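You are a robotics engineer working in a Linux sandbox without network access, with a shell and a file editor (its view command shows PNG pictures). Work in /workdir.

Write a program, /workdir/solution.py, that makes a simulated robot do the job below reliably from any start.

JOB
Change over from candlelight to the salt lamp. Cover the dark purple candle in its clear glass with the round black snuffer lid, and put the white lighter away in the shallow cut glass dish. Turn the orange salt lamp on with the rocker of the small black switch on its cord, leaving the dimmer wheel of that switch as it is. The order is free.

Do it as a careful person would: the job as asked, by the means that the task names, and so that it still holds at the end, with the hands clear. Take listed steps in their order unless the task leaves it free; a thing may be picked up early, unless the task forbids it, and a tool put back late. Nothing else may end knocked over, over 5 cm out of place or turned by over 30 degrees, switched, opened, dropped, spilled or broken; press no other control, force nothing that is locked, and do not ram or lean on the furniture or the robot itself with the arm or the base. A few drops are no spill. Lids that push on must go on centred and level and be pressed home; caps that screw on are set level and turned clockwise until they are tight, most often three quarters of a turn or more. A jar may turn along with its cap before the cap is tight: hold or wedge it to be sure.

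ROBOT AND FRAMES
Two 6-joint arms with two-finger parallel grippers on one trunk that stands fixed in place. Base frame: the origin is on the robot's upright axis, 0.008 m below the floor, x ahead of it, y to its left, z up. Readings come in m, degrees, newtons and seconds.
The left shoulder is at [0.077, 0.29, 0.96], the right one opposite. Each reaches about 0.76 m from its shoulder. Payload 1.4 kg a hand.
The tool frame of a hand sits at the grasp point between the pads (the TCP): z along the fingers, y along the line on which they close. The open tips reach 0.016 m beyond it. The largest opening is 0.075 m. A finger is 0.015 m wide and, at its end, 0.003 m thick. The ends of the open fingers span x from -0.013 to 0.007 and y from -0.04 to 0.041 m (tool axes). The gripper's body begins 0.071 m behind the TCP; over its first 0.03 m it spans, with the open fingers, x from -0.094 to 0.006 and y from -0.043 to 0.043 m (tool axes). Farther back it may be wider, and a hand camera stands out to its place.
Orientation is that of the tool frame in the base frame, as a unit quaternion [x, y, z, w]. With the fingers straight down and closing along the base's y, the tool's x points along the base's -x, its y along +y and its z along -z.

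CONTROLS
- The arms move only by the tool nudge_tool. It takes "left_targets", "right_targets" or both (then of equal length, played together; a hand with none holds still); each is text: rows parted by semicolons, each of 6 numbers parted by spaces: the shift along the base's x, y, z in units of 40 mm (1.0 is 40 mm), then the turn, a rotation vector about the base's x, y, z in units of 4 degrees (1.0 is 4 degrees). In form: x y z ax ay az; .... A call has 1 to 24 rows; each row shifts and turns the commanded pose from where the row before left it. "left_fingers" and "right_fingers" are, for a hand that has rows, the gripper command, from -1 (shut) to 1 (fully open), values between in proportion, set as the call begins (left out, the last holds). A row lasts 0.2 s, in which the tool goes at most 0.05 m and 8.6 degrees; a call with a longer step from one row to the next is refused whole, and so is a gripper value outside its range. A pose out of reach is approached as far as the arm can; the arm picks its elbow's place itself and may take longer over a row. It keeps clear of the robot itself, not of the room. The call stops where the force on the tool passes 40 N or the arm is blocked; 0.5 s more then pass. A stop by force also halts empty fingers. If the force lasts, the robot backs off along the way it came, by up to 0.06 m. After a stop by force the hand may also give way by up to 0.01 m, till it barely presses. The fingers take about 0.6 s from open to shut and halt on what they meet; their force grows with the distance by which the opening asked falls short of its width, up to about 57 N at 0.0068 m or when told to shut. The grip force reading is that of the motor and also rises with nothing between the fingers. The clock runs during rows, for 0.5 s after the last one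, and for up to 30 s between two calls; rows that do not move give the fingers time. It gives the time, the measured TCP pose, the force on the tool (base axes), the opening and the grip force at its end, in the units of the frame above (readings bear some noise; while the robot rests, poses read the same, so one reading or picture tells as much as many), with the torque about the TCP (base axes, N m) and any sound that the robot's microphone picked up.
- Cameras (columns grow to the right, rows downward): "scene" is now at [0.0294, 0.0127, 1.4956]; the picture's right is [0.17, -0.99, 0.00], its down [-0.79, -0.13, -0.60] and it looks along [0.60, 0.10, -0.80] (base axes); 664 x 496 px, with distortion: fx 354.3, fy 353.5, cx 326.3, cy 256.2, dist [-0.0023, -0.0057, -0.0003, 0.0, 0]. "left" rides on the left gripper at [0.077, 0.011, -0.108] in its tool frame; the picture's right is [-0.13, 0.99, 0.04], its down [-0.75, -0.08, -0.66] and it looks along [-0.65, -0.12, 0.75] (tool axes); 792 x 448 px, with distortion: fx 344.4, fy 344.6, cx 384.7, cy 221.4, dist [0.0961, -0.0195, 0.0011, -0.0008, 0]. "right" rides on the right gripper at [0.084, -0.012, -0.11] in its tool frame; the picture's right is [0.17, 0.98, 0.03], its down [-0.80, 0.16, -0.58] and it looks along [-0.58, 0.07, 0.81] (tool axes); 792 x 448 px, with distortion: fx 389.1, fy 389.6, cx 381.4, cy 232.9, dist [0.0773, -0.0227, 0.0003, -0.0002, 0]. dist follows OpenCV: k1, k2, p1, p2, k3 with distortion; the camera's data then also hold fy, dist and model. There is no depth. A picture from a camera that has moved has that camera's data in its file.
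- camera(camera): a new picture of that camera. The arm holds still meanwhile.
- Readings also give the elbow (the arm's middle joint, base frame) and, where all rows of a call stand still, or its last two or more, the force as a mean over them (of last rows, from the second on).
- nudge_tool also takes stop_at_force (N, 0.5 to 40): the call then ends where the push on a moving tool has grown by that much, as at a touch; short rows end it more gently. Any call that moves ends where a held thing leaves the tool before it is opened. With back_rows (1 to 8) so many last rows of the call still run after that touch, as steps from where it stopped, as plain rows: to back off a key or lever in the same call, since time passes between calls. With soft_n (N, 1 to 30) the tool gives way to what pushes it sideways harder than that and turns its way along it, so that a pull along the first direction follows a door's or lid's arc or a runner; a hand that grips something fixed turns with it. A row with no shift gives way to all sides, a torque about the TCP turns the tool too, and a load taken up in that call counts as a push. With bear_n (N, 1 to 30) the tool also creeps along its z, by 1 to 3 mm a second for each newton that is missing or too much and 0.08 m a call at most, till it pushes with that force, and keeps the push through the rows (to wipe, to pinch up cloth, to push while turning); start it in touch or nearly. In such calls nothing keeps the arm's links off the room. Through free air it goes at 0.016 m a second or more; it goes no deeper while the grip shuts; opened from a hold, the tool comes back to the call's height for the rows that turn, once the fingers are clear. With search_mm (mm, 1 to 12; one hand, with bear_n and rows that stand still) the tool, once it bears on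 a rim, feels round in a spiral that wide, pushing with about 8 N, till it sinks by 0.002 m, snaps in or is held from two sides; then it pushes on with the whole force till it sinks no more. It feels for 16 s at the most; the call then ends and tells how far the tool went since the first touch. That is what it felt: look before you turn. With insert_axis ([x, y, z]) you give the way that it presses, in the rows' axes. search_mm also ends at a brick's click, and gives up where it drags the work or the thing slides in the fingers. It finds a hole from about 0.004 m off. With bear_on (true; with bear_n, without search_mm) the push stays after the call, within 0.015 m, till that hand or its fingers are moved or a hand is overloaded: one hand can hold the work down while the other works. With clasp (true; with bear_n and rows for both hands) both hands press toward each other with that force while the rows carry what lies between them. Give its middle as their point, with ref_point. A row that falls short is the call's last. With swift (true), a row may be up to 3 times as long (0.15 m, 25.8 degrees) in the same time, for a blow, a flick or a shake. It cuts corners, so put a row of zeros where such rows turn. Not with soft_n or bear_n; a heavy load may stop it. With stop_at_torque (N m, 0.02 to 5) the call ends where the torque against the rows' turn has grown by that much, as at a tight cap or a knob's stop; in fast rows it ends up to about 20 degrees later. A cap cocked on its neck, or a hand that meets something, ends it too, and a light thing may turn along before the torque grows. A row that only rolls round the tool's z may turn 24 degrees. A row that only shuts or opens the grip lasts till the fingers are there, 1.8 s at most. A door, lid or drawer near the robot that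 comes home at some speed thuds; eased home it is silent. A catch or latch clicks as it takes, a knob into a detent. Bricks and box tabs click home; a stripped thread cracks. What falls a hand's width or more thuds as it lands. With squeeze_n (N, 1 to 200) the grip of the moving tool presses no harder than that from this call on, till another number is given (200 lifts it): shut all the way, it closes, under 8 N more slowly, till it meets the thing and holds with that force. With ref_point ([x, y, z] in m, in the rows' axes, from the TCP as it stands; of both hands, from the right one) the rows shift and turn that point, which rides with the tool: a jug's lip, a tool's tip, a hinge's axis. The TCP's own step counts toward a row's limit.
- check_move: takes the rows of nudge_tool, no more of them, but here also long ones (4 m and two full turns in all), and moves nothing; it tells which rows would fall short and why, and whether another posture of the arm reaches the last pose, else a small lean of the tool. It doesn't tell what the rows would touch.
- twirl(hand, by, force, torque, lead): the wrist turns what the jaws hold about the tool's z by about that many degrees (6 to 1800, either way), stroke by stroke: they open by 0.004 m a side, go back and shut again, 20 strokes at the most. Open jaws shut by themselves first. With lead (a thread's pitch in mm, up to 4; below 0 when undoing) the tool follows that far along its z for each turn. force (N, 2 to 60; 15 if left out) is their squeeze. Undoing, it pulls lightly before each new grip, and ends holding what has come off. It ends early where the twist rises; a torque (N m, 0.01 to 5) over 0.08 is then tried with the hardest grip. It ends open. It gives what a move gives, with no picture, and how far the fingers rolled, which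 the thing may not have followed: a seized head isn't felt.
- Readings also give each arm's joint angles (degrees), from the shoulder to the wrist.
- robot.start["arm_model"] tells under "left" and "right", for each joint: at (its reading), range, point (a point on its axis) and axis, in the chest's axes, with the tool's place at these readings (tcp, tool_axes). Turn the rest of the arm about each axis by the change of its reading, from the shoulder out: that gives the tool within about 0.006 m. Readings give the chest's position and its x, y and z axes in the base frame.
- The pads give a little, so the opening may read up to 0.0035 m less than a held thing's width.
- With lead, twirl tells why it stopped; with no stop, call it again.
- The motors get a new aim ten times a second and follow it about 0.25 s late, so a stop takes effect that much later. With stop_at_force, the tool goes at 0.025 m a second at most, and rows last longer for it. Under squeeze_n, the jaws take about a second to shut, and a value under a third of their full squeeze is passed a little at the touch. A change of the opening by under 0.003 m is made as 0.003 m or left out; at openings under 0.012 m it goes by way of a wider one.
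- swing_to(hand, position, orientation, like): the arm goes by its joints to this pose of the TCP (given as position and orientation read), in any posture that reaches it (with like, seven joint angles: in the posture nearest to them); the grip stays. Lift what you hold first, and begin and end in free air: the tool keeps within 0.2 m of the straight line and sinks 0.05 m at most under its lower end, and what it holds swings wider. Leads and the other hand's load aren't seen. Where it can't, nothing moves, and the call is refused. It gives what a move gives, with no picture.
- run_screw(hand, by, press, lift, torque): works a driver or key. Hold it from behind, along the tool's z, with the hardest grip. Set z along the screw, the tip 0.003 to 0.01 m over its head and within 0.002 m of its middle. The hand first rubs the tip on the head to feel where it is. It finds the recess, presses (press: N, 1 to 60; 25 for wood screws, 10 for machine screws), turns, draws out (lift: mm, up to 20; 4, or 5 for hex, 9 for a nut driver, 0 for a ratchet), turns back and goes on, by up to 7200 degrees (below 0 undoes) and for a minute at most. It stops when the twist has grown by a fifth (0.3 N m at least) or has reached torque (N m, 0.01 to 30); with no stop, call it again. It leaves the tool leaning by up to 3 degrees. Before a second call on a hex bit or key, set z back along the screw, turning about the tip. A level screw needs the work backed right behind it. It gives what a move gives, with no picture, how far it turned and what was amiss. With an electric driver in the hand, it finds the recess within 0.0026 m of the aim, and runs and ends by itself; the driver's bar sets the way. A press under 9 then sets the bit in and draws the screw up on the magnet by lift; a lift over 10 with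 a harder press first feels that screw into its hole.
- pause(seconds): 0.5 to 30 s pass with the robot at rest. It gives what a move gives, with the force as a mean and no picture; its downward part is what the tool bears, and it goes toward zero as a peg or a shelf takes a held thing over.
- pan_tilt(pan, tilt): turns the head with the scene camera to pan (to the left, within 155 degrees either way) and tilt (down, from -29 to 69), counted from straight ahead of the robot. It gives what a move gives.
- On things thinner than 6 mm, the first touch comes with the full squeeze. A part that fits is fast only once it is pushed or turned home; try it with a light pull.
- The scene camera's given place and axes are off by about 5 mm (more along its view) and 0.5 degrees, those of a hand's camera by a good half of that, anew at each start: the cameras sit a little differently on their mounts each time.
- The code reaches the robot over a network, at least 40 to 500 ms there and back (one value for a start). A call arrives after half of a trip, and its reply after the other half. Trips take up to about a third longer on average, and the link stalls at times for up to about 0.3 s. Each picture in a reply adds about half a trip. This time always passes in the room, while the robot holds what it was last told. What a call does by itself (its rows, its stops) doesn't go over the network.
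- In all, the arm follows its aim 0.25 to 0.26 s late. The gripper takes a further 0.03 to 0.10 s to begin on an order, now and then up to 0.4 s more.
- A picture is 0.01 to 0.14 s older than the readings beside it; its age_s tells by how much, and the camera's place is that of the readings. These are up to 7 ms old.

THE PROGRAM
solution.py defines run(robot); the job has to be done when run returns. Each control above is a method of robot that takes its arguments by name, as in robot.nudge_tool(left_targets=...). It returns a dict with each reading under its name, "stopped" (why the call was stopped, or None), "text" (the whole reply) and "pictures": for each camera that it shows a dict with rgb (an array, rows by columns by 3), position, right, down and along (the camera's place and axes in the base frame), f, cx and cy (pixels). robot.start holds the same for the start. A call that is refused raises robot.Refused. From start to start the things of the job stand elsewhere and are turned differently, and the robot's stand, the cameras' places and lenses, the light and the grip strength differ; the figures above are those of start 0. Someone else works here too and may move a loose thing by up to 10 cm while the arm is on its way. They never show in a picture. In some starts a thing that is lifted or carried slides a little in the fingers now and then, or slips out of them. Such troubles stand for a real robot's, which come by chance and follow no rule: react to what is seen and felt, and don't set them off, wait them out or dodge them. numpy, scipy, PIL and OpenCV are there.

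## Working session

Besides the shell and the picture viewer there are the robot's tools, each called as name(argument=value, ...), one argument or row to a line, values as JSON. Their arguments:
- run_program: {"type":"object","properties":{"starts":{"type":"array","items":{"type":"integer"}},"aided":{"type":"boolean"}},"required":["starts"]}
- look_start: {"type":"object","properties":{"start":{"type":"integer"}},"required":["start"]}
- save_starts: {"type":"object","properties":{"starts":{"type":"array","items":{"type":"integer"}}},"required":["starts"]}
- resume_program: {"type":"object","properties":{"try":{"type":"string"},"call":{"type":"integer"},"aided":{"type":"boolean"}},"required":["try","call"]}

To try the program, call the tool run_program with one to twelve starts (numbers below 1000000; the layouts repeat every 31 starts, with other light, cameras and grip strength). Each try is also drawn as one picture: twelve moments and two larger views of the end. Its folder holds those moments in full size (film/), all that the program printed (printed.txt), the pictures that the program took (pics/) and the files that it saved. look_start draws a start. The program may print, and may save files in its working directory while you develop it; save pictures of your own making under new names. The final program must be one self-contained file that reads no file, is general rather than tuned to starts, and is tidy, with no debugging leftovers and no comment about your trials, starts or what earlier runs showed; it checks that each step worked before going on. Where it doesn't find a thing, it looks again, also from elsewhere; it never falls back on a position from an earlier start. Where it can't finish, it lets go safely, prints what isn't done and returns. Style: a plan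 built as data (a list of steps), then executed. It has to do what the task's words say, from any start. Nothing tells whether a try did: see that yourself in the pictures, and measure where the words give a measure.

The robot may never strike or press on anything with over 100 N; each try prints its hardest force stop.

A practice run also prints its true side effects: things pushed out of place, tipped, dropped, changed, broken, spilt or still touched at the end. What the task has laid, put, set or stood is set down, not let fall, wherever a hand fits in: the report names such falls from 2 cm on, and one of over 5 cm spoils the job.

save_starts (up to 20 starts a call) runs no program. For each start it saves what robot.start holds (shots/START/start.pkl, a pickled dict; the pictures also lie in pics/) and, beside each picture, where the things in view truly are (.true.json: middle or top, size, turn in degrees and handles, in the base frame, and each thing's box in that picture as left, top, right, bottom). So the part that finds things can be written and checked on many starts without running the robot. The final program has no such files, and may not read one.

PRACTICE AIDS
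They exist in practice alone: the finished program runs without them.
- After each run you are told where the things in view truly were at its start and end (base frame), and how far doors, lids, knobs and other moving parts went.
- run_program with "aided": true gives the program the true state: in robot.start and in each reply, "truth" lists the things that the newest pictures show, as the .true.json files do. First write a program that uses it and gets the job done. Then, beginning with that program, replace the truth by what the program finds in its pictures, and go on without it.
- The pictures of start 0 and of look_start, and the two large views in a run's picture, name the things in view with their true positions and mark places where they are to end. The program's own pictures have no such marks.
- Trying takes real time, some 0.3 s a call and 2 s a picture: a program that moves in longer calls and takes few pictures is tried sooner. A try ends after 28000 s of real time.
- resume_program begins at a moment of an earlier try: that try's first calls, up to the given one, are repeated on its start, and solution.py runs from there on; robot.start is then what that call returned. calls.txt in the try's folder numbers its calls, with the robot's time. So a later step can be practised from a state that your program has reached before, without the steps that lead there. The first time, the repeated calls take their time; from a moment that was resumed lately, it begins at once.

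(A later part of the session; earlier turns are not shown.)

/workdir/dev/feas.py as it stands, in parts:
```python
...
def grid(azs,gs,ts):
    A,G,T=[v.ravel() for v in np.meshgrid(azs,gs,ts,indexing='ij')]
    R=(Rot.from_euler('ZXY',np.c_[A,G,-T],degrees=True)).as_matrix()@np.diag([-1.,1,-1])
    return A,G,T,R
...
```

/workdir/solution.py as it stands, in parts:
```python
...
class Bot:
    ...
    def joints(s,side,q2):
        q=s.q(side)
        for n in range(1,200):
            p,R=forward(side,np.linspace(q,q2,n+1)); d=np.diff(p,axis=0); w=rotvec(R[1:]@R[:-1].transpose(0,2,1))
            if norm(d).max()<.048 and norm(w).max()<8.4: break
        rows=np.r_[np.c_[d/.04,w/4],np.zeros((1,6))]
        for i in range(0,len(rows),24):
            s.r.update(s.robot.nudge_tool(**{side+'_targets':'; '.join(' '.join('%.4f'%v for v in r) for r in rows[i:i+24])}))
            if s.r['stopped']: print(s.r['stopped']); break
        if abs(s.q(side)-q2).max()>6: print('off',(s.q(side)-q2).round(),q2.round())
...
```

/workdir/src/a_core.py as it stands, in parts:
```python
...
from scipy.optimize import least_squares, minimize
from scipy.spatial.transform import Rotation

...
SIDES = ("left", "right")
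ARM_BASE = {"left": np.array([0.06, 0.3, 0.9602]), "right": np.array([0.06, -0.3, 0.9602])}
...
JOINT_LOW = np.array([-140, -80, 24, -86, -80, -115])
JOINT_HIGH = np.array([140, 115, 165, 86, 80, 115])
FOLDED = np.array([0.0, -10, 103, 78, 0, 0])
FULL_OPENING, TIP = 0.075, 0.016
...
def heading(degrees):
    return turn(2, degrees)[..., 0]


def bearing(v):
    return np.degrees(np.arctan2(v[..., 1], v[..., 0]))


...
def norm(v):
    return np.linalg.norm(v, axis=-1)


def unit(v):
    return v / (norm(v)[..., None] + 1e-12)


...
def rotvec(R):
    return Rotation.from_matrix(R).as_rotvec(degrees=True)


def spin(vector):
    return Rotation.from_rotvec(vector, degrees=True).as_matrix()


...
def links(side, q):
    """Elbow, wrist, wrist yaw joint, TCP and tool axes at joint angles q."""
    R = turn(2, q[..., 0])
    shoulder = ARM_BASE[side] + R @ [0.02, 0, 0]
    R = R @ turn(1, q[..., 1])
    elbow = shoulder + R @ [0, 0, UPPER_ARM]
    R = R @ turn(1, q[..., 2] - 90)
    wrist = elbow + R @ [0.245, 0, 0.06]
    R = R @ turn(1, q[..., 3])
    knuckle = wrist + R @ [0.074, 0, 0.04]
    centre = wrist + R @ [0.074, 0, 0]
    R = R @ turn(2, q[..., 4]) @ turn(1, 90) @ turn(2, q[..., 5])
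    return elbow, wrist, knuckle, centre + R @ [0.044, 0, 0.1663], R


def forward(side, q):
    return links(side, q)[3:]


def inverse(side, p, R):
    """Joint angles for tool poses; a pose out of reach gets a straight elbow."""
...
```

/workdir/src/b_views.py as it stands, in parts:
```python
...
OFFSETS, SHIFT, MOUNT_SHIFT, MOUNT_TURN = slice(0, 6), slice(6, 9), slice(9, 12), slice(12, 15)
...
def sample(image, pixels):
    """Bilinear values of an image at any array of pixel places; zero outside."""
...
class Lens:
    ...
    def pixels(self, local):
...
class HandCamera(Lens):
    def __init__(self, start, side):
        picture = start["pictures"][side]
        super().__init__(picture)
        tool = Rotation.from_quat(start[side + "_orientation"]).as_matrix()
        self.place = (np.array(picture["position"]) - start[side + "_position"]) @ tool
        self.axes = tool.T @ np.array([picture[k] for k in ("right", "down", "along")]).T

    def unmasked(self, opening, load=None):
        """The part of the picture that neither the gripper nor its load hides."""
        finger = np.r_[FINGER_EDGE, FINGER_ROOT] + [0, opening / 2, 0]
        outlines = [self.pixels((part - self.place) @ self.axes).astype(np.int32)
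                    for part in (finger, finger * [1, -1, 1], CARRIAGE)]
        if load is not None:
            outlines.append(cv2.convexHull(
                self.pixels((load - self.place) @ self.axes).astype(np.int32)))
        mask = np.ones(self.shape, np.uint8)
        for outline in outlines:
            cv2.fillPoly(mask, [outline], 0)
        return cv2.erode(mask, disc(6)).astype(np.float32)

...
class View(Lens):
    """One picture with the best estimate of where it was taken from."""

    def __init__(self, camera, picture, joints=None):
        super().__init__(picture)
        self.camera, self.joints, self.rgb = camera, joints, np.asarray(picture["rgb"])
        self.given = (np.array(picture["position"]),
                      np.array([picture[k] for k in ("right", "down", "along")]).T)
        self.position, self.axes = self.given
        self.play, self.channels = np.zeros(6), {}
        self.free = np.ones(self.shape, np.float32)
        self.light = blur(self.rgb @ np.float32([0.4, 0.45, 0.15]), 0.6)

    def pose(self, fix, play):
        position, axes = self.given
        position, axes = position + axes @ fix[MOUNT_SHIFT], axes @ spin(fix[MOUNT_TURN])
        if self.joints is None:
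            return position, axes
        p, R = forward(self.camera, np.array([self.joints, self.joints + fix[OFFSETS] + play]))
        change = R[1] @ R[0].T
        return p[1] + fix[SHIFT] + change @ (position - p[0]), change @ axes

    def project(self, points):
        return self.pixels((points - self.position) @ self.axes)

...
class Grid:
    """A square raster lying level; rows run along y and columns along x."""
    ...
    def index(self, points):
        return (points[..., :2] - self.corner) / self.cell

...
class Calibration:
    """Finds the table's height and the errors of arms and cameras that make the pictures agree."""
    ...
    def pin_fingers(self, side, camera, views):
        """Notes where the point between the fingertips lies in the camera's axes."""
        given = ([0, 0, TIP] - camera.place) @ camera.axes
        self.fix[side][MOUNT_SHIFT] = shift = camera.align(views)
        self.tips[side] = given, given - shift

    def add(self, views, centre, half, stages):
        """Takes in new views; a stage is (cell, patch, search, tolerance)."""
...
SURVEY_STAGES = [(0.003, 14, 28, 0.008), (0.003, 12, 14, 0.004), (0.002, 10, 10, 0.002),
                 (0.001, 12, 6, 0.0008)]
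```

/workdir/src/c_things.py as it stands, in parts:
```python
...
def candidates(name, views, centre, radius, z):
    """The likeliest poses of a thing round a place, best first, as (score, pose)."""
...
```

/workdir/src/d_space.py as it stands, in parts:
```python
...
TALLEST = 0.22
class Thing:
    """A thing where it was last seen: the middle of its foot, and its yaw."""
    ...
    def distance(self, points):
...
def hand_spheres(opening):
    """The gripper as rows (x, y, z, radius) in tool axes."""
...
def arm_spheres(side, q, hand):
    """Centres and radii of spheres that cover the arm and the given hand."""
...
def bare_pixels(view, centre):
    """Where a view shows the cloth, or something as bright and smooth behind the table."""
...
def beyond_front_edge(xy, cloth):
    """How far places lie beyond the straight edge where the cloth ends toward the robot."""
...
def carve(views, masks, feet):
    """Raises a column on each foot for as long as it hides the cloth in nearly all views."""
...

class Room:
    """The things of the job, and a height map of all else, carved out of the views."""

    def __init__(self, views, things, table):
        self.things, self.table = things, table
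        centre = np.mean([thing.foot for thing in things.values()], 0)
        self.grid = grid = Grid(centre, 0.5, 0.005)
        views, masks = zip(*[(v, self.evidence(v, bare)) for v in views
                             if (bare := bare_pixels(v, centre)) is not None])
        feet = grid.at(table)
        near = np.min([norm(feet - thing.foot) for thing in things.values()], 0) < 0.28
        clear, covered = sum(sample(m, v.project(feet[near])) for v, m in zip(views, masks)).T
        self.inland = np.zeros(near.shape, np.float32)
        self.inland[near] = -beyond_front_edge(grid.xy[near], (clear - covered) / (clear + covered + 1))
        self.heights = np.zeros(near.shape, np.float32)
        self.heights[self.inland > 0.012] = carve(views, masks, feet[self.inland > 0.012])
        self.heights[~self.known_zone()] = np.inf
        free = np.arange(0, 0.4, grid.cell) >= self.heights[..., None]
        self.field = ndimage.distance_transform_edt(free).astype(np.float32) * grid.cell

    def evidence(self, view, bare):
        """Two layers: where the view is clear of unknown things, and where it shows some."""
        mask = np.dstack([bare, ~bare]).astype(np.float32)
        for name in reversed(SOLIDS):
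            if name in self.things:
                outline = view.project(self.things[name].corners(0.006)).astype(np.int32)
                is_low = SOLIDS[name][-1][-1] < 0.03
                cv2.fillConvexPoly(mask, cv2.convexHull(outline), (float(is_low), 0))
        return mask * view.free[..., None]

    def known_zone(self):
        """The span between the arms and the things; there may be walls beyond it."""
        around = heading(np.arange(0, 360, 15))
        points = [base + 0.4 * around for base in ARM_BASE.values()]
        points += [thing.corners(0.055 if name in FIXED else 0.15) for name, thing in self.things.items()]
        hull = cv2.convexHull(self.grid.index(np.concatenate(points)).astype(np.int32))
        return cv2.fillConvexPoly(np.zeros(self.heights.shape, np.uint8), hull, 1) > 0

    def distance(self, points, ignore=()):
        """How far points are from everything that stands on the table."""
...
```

```bash
cd /workdir && python3 - <<'EOF'
s=open('src/d_space.py').read()
a=s.index("class Room:"); b=s.index("    def evidence")
s=s[:a]+'''class Room:
    """The things of the job, and a height map of all else, carved out of the views.

    Without views, all is taken to be as tall as the tallest thing."""

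    def __init__(self, things, table, views=()):
        self.things, self.table = things, table
        self.centre = np.mean([thing.foot for thing in things.values()], 0)
        self.grid = Grid(self.centre, 0.5, 0.005)
        self.heights, self.inland = np.zeros((2,) + self.grid.xy.shape[:2], np.float32)
        if views:
            self.chart(views)
        else:
            self.heights[:] = TALLEST - 0.01
        self.heights[~self.known_zone()] = 1
        free = np.arange(0, 0.4, self.grid.cell) >= self.heights[..., None]
        self.field = ndimage.distance_transform_edt(free).astype(np.float32) * self.grid.cell

    def chart(self, views):
        views, masks = zip(*[(v, self.evidence(v, bare)) for v in views
                             if (bare := bare_pixels(v, self.centre)) is not None])
        feet = self.grid.at(self.table)
        near = np.min([norm(feet - thing.foot) for thing in self.things.values()], 0) < 0.28
        clear, covered = sum(sample(m, v.project(feet[near])) for v, m in zip(views, masks)).T
        self.inland[near] = -beyond_front_edge(feet[near, :2], (clear - covered) / (clear + covered + 1))
        # Next to the switch there is only its cord, which lies flat.
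        cells = (self.inland > 0.012) & (self.things["switch"].distance(feet) > 0.05)
        self.heights[cells] = carve(views, masks, feet[cells])

'''+s[b:]
s=s.rstrip()+'''

    def clearance(self, arm, q, hand, ignore=()):
        """The least gap round an arm at each posture; the fingers may come down to the table."""
        centres, radii = (a[:, :len(hand) + 5] if a.ndim > 1 else a[:len(hand) + 5]
                          for a in arm_spheres(arm.side, q.reshape(-1, 6), hand))
        centres = (centres + arm.shift).astype(np.float32)
        over_table = centres[..., 2] - self.table
        over_table[:, np.flatnonzero(hand[:, 2] > -0.03)] += 0.04
        gap = np.minimum(self.distance(centres, ignore), over_table) - radii
        return gap.min(1).reshape(q.shape[:-1])


'''
open('src/d_space.py','w').write(s)

s=open('src/b_views.py').read()
s=s.replace('''    def __init__(self, camera, picture, joints=None):
        super().__init__(picture)
        self.camera, self.joints, self.rgb = camera, joints, np.asarray(picture["rgb"])
''','''    def __init__(self, camera, picture, joints=None, give=0):
        super().__init__(picture)
        self.camera, self.joints, self.give = camera, joints, give
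        self.rgb = np.asarray(picture["rgb"])
''')
s=s.replace('''        p, R = forward(self.camera, np.array([self.joints, self.joints + fix[OFFSETS] + play]))
''','''        true_joints = self.joints + self.give + fix[OFFSETS] + play
        p, R = forward(self.camera, np.array([self.joints, true_joints]))
''')
open('src/b_views.py','w').write(s)
EOF
cat > src/e_motion.py <<'EOF'
# ---------------------------------------------------------------------------
# Moving an arm. Poses and joint angles are the true ones, not those that are read.
# ---------------------------------------------------------------------------

BACKLASH = 0.15


class Setback(Exception):
    """A step could not be carried through this time."""


def sag(q):
    """How far the links bend under their weight, as joint angles."""
    slopes = np.radians(np.cumsum(q[..., 1:4], -1) - [90, 104, 90])
    torques = np.cumsum((np.cos(slopes) * [8.1, 4.7, 1.4])[..., ::-1], -1)[..., ::-1]
    return torques @ (np.eye(3, 6, 1) * [[0.045], [0.045], [0.2]])


class Link:
    """Calls the robot and keeps its newest readings."""

    def __init__(self, robot):
        self.robot, self.state = robot, dict(robot.start)

    def call(self, name, **arguments):
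        try:
            reply = getattr(self.robot, name)(**arguments)
        except self.robot.Refused as refusal:
            raise Setback(f"{name} was refused: {refusal}") from refusal
        self.state.update(reply)
        return reply


class Arm:
    def __init__(self, link, side, calibration):
        self.link, self.side, self.calibration = link, side, calibration
        self.camera = HandCamera(link.state, side)
        self.aim, self.lead = self.read_pose(), np.zeros(6)
        self.slack, self.grip, self.load = 0.0, FULL_OPENING, np.zeros((0, 4))
        self.goal = self.pose()

    def read(self, name):
        return np.array(self.link.state[f"{self.side}_{name}"])

    def read_pose(self):
        return self.read("position"), Rotation.from_quat(self.read("orientation")).as_matrix()

    def read_joints(self):
        j, sign = self.read("joint angles"), 1 if self.side == "right" else -1
        return np.array([sign * j[0], j[1], j[3], j[4], sign * (90 - j[5]), sign * j[6]])

    @property
    def offsets(self):
        return self.calibration.fix[self.side][OFFSETS]

    @property
    def shift(self):
        return self.calibration.fix[self.side][SHIFT]

    def give(self, q):
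        return sag(q) + np.eye(6)[0] * self.slack

    def joints(self):
        q = self.read_joints()
        return q + self.offsets + self.give(q)

    def pose(self):
        p, R = self.read_pose()
        model_p, model_R = forward(self.side, np.array([self.read_joints(), self.joints()]))
        return p + model_p[1] - model_p[0] + self.shift, model_R[1] @ model_R[0].T @ R

    def solve(self, p, R):
        return inverse(self.side, p - self.shift, np.broadcast_to(R, p.shape + (3,)))

    def margin(self, q):
        """Degrees left to the nearest end of a joint's range."""
        return np.minimum(q - self.offsets - JOINT_LOW, JOINT_HIGH - q + self.offsets).min(-1)

    def hand(self):
        return np.r_[hand_spheres(self.read("opening")), self.load]

    def follow(self, path, pace=0.04, rest=0, **options):
        """Goes along a closely spaced joint path, `pace` metres to a row, then rests some rows."""
        p, R = forward(self.side, path - self.offsets - self.give(path))
        p, R = np.r_[[self.aim[0]], p + self.lead[:3]], np.r_[[self.aim[1]], spin(self.lead[3:]) @ R]
        effort = np.maximum(norm(np.diff(p, axis=0)) / pace,
                            norm(rotvec(R[1:] @ np.swapaxes(R[:-1], 1, 2))) / (200 * pace))
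        clock = np.r_[0, np.cumsum(effort + 1e-9)]
        times = np.linspace(0, clock[-1], int(clock[-1]) + 2)
        p = np.transpose([np.interp(times, clock, axis) for axis in p.T])
        R = Slerp(clock, Rotation.from_matrix(R))(times)
        rows = np.c_[np.diff(p, axis=0) / 0.04, (R[1:] * R[:-1].inv()).as_rotvec(degrees=True) / 4]
        end = forward(self.side, path[-1])
        self.aim, self.goal = (p[-1], R[-1].as_matrix()), (end[0] + self.shift, end[1])
        return self.play(np.r_[rows, np.zeros((rest, 6))], **options)

    def play(self, rows, **options):
        for first in range(0, len(rows), 24):
            yaw = self.read_joints()[0]
            text = "; ".join(" ".join(f"{v:.4f}" for v in row) for row in rows[first:first + 24])
            reply = self.link.call("nudge_tool", **options, **{
                f"{self.side}_targets": text, f"{self.side}_fingers": 2 * self.grip / FULL_OPENING - 1})
            self.slack = np.clip(self.slack + yaw - self.read_joints()[0], -BACKLASH, BACKLASH)
            if reply["stopped"]:
                self.aim, self.goal, self.lead = self.read_pose(), self.pose(), np.zeros(6)
                raise Setback(f"the {self.side} arm was stopped: {reply['stopped']}")
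        return reply

    def line(self, *points, pace=0.012, **options):
        """Goes straight through the points without turning the tool."""
        corners = [self.goal[0], *points]
        way = np.concatenate([np.linspace(a, b, 9)[1:] for a, b in zip(corners, corners[1:])])
        return self.follow(self.solve(way, self.goal[1]), pace, **options)

    def settle(self, within=0.001, axes=(1, 1, 1)):
        """Leads the soft joints on until the tool has come to its goal."""
        for _ in range(5):
            p, R = self.pose()
            miss = np.r_[(self.goal[0] - p) * axes, rotvec(self.goal[1] @ R.T)]
            if norm(miss[:3]) < within and norm(miss[3:]) < 1:
                break
            limit = np.repeat([0.025, 4], 3)
            self.lead = np.clip(self.lead + miss, -limit, limit)
            self.line(self.goal[0])

    def fingers(self, opening, **options):
        self.grip = opening
        self.play(np.zeros((1, 6)), **options)
        return self.read("opening")

    def route(self, room, target):
        """The joint path to a posture that best weighs its length against close passes."""
        ends = np.array([self.joints(), target])
        lifts = [[0, -up, fold, up - fold, 0, 0] for up, fold in
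                 ((5, 0), (10, 0), (18, 0), (30, 0), (15, 15), (25, 20), (45, 35))]
        folded = np.c_[ends[:, :1], np.tile(FOLDED[1:5], (2, 1)), ends[:, 5:]]
        vias = np.r_[(ends[:, None] + lifts).reshape(-1, 6), folded]
        nodes = np.r_[ends, np.clip(vias, JOINT_LOW + self.offsets, JOINT_HIGH + self.offsets)]
        a, b = np.triu_indices(len(nodes), 1)
        legs = np.linspace(nodes[a], nodes[b], 25, axis=1)
        gaps = room.clearance(self, legs, self.hand())
        length = np.maximum(norm(np.diff(forward(self.side, legs)[0], axis=1)).sum(1),
                            abs(nodes[a] - nodes[b]).max(1) / 300)
        costs = np.zeros((len(nodes),) * 2)
        costs[a, b] = 0.03 + length * (1 + (np.maximum(0.04 - gaps, 0) / 0.02) ** 4).mean(1)
        costs[a, b] *= gaps.min(1) >= min(0.008, *gaps[0, [0, -1]] - 0.002)
        before, stops = dijkstra(costs, False, 1, True)[1], [0]
        if before[0] < 0:
            raise Setback(f"there is no free way for the {self.side} arm")
        while stops[-1] != 1:
            stops.append(before[stops[-1]])
        return np.concatenate([np.linspace(nodes[i], nodes[j], 40) for i, j in zip(stops, stops[1:])])

    def travel(self, room, target, pace=0.04):
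        path = self.route(room, target)
        self.lead = np.zeros(6)
        self.follow(path[1:], pace, rest=1)

    def fold(self, room, yaw):
        target = FOLDED + np.eye(6)[0] * yaw + self.offsets
        if abs(target - self.joints()).max() > 6:
            self.travel(room, target)

    def look(self):
        q = self.read_joints()
        picture = self.link.call("camera", camera=self.side)["pictures"][self.side]
        view = View(self.side, picture, q, self.give(q))
        view.free = self.camera.unmasked(self.read("opening"), self.load[:, :3])
        self.calibration.place(view)
        return view


EOF
sed -i 's/^from scipy.optimize import.*/from scipy.sparse.csgraph import dijkstra/; s/import Rotation$/import Rotation, Slerp/' src/a_core.py
sed -i 's/def unmasked(self, opening, load=None)/def unmasked(self, opening, load=())/; s/if load is not None:/if len(load):/' src/b_views.py
cat > src/f_eyes.py <<'EOF'
# ---------------------------------------------------------------------------
# Looking: the survey of the table, and finding a thing again.
# ---------------------------------------------------------------------------

TABLE_GUESS = 0.76


def lookouts(arm, room, targets, count, distance):
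    """Postures from which the hand's camera shows the targets well, each from a new side."""
    yaw = bearing(targets.mean(0) - ARM_BASE[arm.side])
    q = np.random.default_rng(0).uniform([yaw - 30, -25, 30, 0, -35, -100],
                                         [yaw + 30, 80, 125, 86, 35, 100], (12000, 6))
    q = q[arm.margin(q) > 0]
    p, R = forward(arm.side, q)
    eye = p + arm.shift + R @ arm.camera.place
    sight = targets - eye[:, None]
    free = np.pad(arm.camera.unmasked(arm.read("opening"), arm.load[:, :3]).astype(np.uint8), 1)
    inset = np.clip(cv2.distanceTransform(free, cv2.DIST_L2, 3) / 50, 0, 1)
    worth = sample(inset, arm.camera.pixels(sight @ R @ arm.camera.axes))
    worth *= np.minimum(distance / norm(sight), 1) * np.sqrt(np.maximum(-unit(sight)[..., 2], 0))
    best = np.argsort(-worth.sum(1))[:6000]
    best = best[room.clearance(arm, q[best], arm.hand()) > 0.035]
    q, eye, worth = q[best], eye[best], worth[best]
    chosen, shown, novelty = [], np.zeros(len(targets)), np.ones(len(q))
    for _ in range(min(count, len(q))):
        pick = ((worth / (0.5 + shown)).sum(1) * novelty).argmax()
        chosen.append(q[pick])
        shown += worth[pick]
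        novelty *= 1 - np.exp(-(norm(eye - eye[pick]) / 0.09) ** 2)
        novelty *= 1 - 0.5 * np.exp(-((q[:, 5] - q[pick, 5]) / 35) ** 2)
    return sorted(chosen, key=lambda posture: posture[5])


class Scene:
    """The robot's arms and cameras, and what it knows of the table."""

    def __init__(self, robot):
        self.link = Link(robot)
        self.calibration = Calibration(TABLE_GUESS)
        self.arms = [Arm(self.link, side, self.calibration) for side in SIDES]
        self.things, self.room, self.workers = {}, None, []

    @property
    def table(self):
        return self.calibration.table

    def look_with_head(self, pan=None):
        if pan is not None:
            self.link.call("pan_tilt", pan=float(pan), tilt=50)
        view = View("scene", self.link.call("camera", camera="scene")["pictures"]["scene"])
        self.calibration.place(view)
        for arm in self.arms:
            centres, radii = arm_spheres(arm.side, arm.joints(), arm.hand())
            sizes = 1.2 * (radii + 0.014) * view.focal[0] / norm(centres - view.position)
            for at, size in zip(view.project(centres + arm.shift).astype(int), sizes):
                cv2.circle(view.free, at.tolist(), int(size), 0, -1)
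        return view

    def open_arms(self):
        """Lifts both hands and swings them out of the head camera's view."""
        for arm, yaw in zip(self.arms, (80, -80)):
            q = arm.joints()
            raised, aside = (np.r_[angle, FOLDED[1:]] for angle in (q[0], yaw))
            arm.follow(np.r_[np.linspace(q, raised, 20), np.linspace(raised, aside, 40)])

    def glance(self):
        """Finds the part of the table where lamp, candle and lid stand together."""
        ahead, best = self.link.state["head pan, tilt"][0], (0, {})
        for pan in ahead + np.array([0, 45, -45, 90, -90]):
            view = self.look_with_head(np.clip(pan, -150, 150))
            for score, candle in candidates("candle", [view], 0.5 * heading(pan), 0.5, self.table):
                found = {"candle": candle}
                for name in ("lid", "lamp"):
                    for more, pose in candidates(name, [view], candle, 0.35, self.table)[:1]:
                        score, found[name] = score + more, pose
                best = max(best, (score, found), key=lambda entry: entry[0])
            if best[0] > 2.0:
                break
        if not best[1]:
            raise Setback("the things are nowhere in sight")
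        self.room = Room({name: Thing(name, pose, self.table) for name, pose in best[1].items()},
                         self.table)

    def use(self, arm):
        """Folds the other arm out of the way."""
        for other in self.workers:
            if other is not arm:
                away = 35 if other.side == "left" else -35
                other.fold(self.room, bearing(self.room.centre - ARM_BASE[other.side]) + away)
        return arm

    def look_around(self, arm, targets, count, distance):
        views = []
        for posture in lookouts(self.use(arm), self.room, targets, count, distance):
            arm.travel(self.room, posture)
            views.append(arm.look())
        return views

    def survey(self):
        self.open_arms()
        self.glance()
        centre = self.room.centre
        views = [self.look_with_head(bearing(centre))]
        around = np.r_[np.zeros((2, 3)), 0.11 * heading(np.arange(0, 360, 60))]
        targets = np.concatenate([thing.foot + around for thing in self.room.things.values()])
        for arm in self.arms:
            if norm((centre - ARM_BASE[arm.side])[:2]) < 0.75:
                self.workers.append(arm)
                own = self.look_around(arm, targets, 7, 0.3)
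                self.calibration.pin_fingers(arm.side, arm.camera, own)
                views += own
        self.calibration.add(views, centre, 0.3, SURVEY_STAGES)
        return views


EOF
cat > dev/logger.py <<'EOF'
import pickle as _pk,time as _tm
class Spy:
    def __init__(s,robot):
        s._r=robot; s.Refused=robot.Refused; s.start=robot.start; s.log=[s._cp('start',{},robot.start)]
    def _cp(s,n,kw,r):
        r=dict(r); r['call']=n; r['args']=kw
        r['pictures']={k:dict(v) for k,v in (r.get('pictures') or {}).items()} if n=='start' else {}
        return r
    def __getattr__(s,n):
        def f(**kw):
            r=getattr(s._r,n)(**kw); s.log.append(s._cp(n,kw,r)); return r
        return f
    def truth(s):
        T={}
        for r in s.log: T.update({t['name']:t for t in r.get('truth') or []})
        return T
VIEWS=[];SPY=[]
_vi=View.__init__
def _vinit(s,camera,picture,*a,**k):
    _vi(s,camera,picture,*a,**k); s.ncall=len(SPY[0].log)-1 if SPY else 0; VIEWS.append(s)
View.__init__=_vinit
def _vd(v):
    d=dict(v.__dict__); d['channels']={}; d['light']=None; d['free']=np.packbits(v.free>.5); d['rgb']=cv2.imencode('.png',v.rgb)[1]; return d
def dump(sc,**extra):
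    cal=sc.calibration
    _pk.dump(dict(log=SPY[0].log,views=[_vd(v) for v in VIEWS],fix=cal.fix,table=cal.table,survey=[VIEWS.index(v) for v in cal.views if v in VIEWS],
       place={a.side:a.camera.place for a in sc.arms},workers=[a.side for a in sc.workers],
       things={n:(t.pose,t.foot[2]) for n,t in (sc.room.things if sc.room else {}).items()},**extra),open('log.pkl','wb'))
EOF
cat > dev/x1.py <<'EOF'
def run(robot):
    SPY.append(Spy(robot)); sc=Scene(SPY[0])
    try: sc.survey()
    finally: dump(sc)
EOF
cat > build.sh <<'EOF'
#!/bin/bash
# usage: build.sh [dev files...]
cd /workdir; cat src/*.py "$@" > solution.py; python3 -m py_compile solution.py && wc -l solution.py
EOF
chmod +x build.sh; ./build.sh dev/logger.py dev/x1.py
```

```text
1100 solution.py
```

run_program(
  starts=[9,27],
  aided=true,
)

```text
start 9: the program ran to its end; ended at 66 s after 35 calls; force stops 0; side effects: none; picture: runs/008_start9/film.png
truly, at the start (base frame, m): candle snuffer lid middle [0.508, 0.026, 0.768], turned -89.0 degrees; glass candle middle [0.633, -0.107, 0.793], turned -11.0 degrees; lighter middle [0.708, -0.031, 0.761], turned 152.0 degrees; cut glass dish middle [0.612, 0.099, 0.766], turned -149.0 degrees; salt lamp switch middle [0.738, -0.208, 0.77], turned to -12.0 degrees (shut -12.0, open 12.0); lipstick cap middle [0.424, 0.12, 0.805], turned -169.0 degrees; lipstick cap middle [0.46, 0.09, 0.805], turned -149.0 degrees; lipstick middle [0.424, 0.12, 0.788], turned -169.0 degrees; lipstick middle [0.46, 0.09, 0.788], turned -149.0 degrees; lipstick cap middle [0.518, 0.192, 0.805], turned 180.0 degrees; lipstick middle [0.518, 0.192, 0.788], turned 180.0 degrees; palette lid middle [0.598, 0.238, 0.766], turned to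 -0.0 degrees (shut 0.0, open 135.0); eyeshadow palette middle [0.598, 0.238, 0.759], turned -82.0 degrees; eyeshadow pot lid middle [0.661, 0.187, 0.775], turned -137.0 degrees; eyeshadow pot middle [0.661, 0.187, 0.766], turned -137.0 degrees; lighter button middle [0.678, -0.008, 0.761], slid to -0.0 (shut 0.0, open 0.004)
truly, at the end (base frame, m): candle snuffer lid middle [0.508, 0.026, 0.768], turned -89.0 degrees; glass candle middle [0.633, -0.107, 0.793], turned -11.0 degrees; lighter middle [0.708, -0.031, 0.761], turned 152.0 degrees; cut glass dish middle [0.612, 0.099, 0.766], turned -149.0 degrees; salt lamp switch middle [0.738, -0.208, 0.77], turned to -12.0 degrees (shut -12.0, open 12.0); lipstick cap middle [0.424, 0.12, 0.805], turned -169.0 degrees; lipstick middle [0.424, 0.12, 0.788], turned -169.0 degrees; lipstick cap middle [0.518, 0.192, 0.805], turned 180.0 degrees; lipstick cap middle [0.46, 0.09, 0.805], turned -149.0 degrees; lipstick middle [0.518, 0.192, 0.788], turned 180.0 degrees; lipstick middle [0.46, 0.09, 0.788], turned -149.0 degrees; palette lid middle [0.598, 0.238, 0.766], turned to -0.0 degrees (shut 0.0, open 135.0); eyeshadow palette middle [0.598, 0.238, 0.759], turned -82.0 degrees
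truly, parts that move: salt lamp switch turns from -12 (shut) to 12 (open) degrees: -12 at the start, -12 to -12 on the way, -12 at the end; palette lid turns from 0 (shut) to 135 (open) degrees: -0 at the start, -0 to -0 on the way, -0 at the end; lighter button slides from 0 (shut) to 4 (open) mm: -0 at the start, -0 to -0 on the way, -0 at the end; dimmer dial turns from -120 (shut) to 120 (open) degrees: 120 at the start, 120 to 120 on the way, 120 at the end

start 27: the program ran to its end; ended at 30 s after 20 calls; force stops 0; side effects: none; picture: runs/008_start27/film.png
truly, at the start (base frame, m): candle snuffer lid middle [0.31, 0.39, 0.772], turned 81.0 degrees; glass candle middle [0.491, 0.46, 0.797], turned -82.0 degrees; lighter middle [0.419, 0.442, 0.764], turned 135.0 degrees; cut glass dish middle [0.333, 0.542, 0.77], turned -66.0 degrees; salt lamp switch middle [0.658, 0.454, 0.773], turned to -12.0 degrees (shut -12.0, open 12.0); lipstick cap middle [0.252, 0.524, 0.808], turned -106.0 degrees; lipstick cap middle [0.189, 0.438, 0.808], turned -32.0 degrees; lighter button middle [0.397, 0.473, 0.764], slid to -0.0 (shut 0.0, open 0.004); lipstick middle [0.252, 0.524, 0.792], turned -106.0 degrees; lipstick middle [0.189, 0.438, 0.792], turned -32.0 degrees; palette lid middle [0.194, 0.608, 0.769], turned to -0.0 degrees (shut 0.0, open 135.0); makeup sponge middle [0.387, 0.646, 0.777]; glass lid middle [0.501, 0.616, 0.829], turned -90.0 degrees; eyeshadow palette middle [0.194, 0.608, 0.763], turned -8.0 degrees; nail polish cap middle [0.337, 0.679, 0.796], turned -96.0 degrees; cotton swab middle [0.505, 0.61, 0.793], turned -153.0 degrees
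truly, at the end (base frame, m): candle snuffer lid middle [0.31, 0.39, 0.772], turned 81.0 degrees; glass candle middle [0.491, 0.46, 0.797], turned -82.0 degrees; lighter middle [0.419, 0.442, 0.764], turned 135.0 degrees; cut glass dish middle [0.333, 0.542, 0.77], turned -66.0 degrees; salt lamp switch middle [0.658, 0.454, 0.773], turned to -12.0 degrees (shut -12.0, open 12.0); lipstick cap middle [0.252, 0.524, 0.808], turned -106.0 degrees; lipstick cap middle [0.189, 0.498, 0.808], turned -33.0 degrees; lipstick middle [0.252, 0.524, 0.792], turned -106.0 degrees; lipstick cap middle [0.189, 0.438, 0.808], turned -32.0 degrees; lipstick middle [0.189, 0.498, 0.792], turned -33.0 degrees; nail polish cap middle [0.337, 0.679, 0.796], turned -96.0 degrees; makeup sponge middle [0.387, 0.646, 0.777]; lipstick middle [0.189, 0.438, 0.792], turned -32.0 degrees; lighter button middle [0.397, 0.473, 0.764], slid to -0.0 (shut 0.0, open 0.004); palette lid middle [0.194, 0.608, 0.769], turned to -0.0 degrees (shut 0.0, open 135.0); eyeshadow pot lid middle [0.26, 0.689, 0.779], turned -29.0 degrees
truly, parts that move: salt lamp switch turns from -12 (shut) to 12 (open) degrees: -12 at the start, -12 to -12 on the way, -12 at the end; lighter button slides from 0 (shut) to 4 (open) mm: -0 at the start, -0 to -0 on the way, -0 at the end; palette lid turns from 0 (shut) to 135 (open) degrees: -0 at the start, -0 to -0 on the way, -0 at the end; dimmer dial turns from -120 (shut) to 120 (open) degrees: 120 at the start, 120 to 120 on the way, 120 at the end
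```

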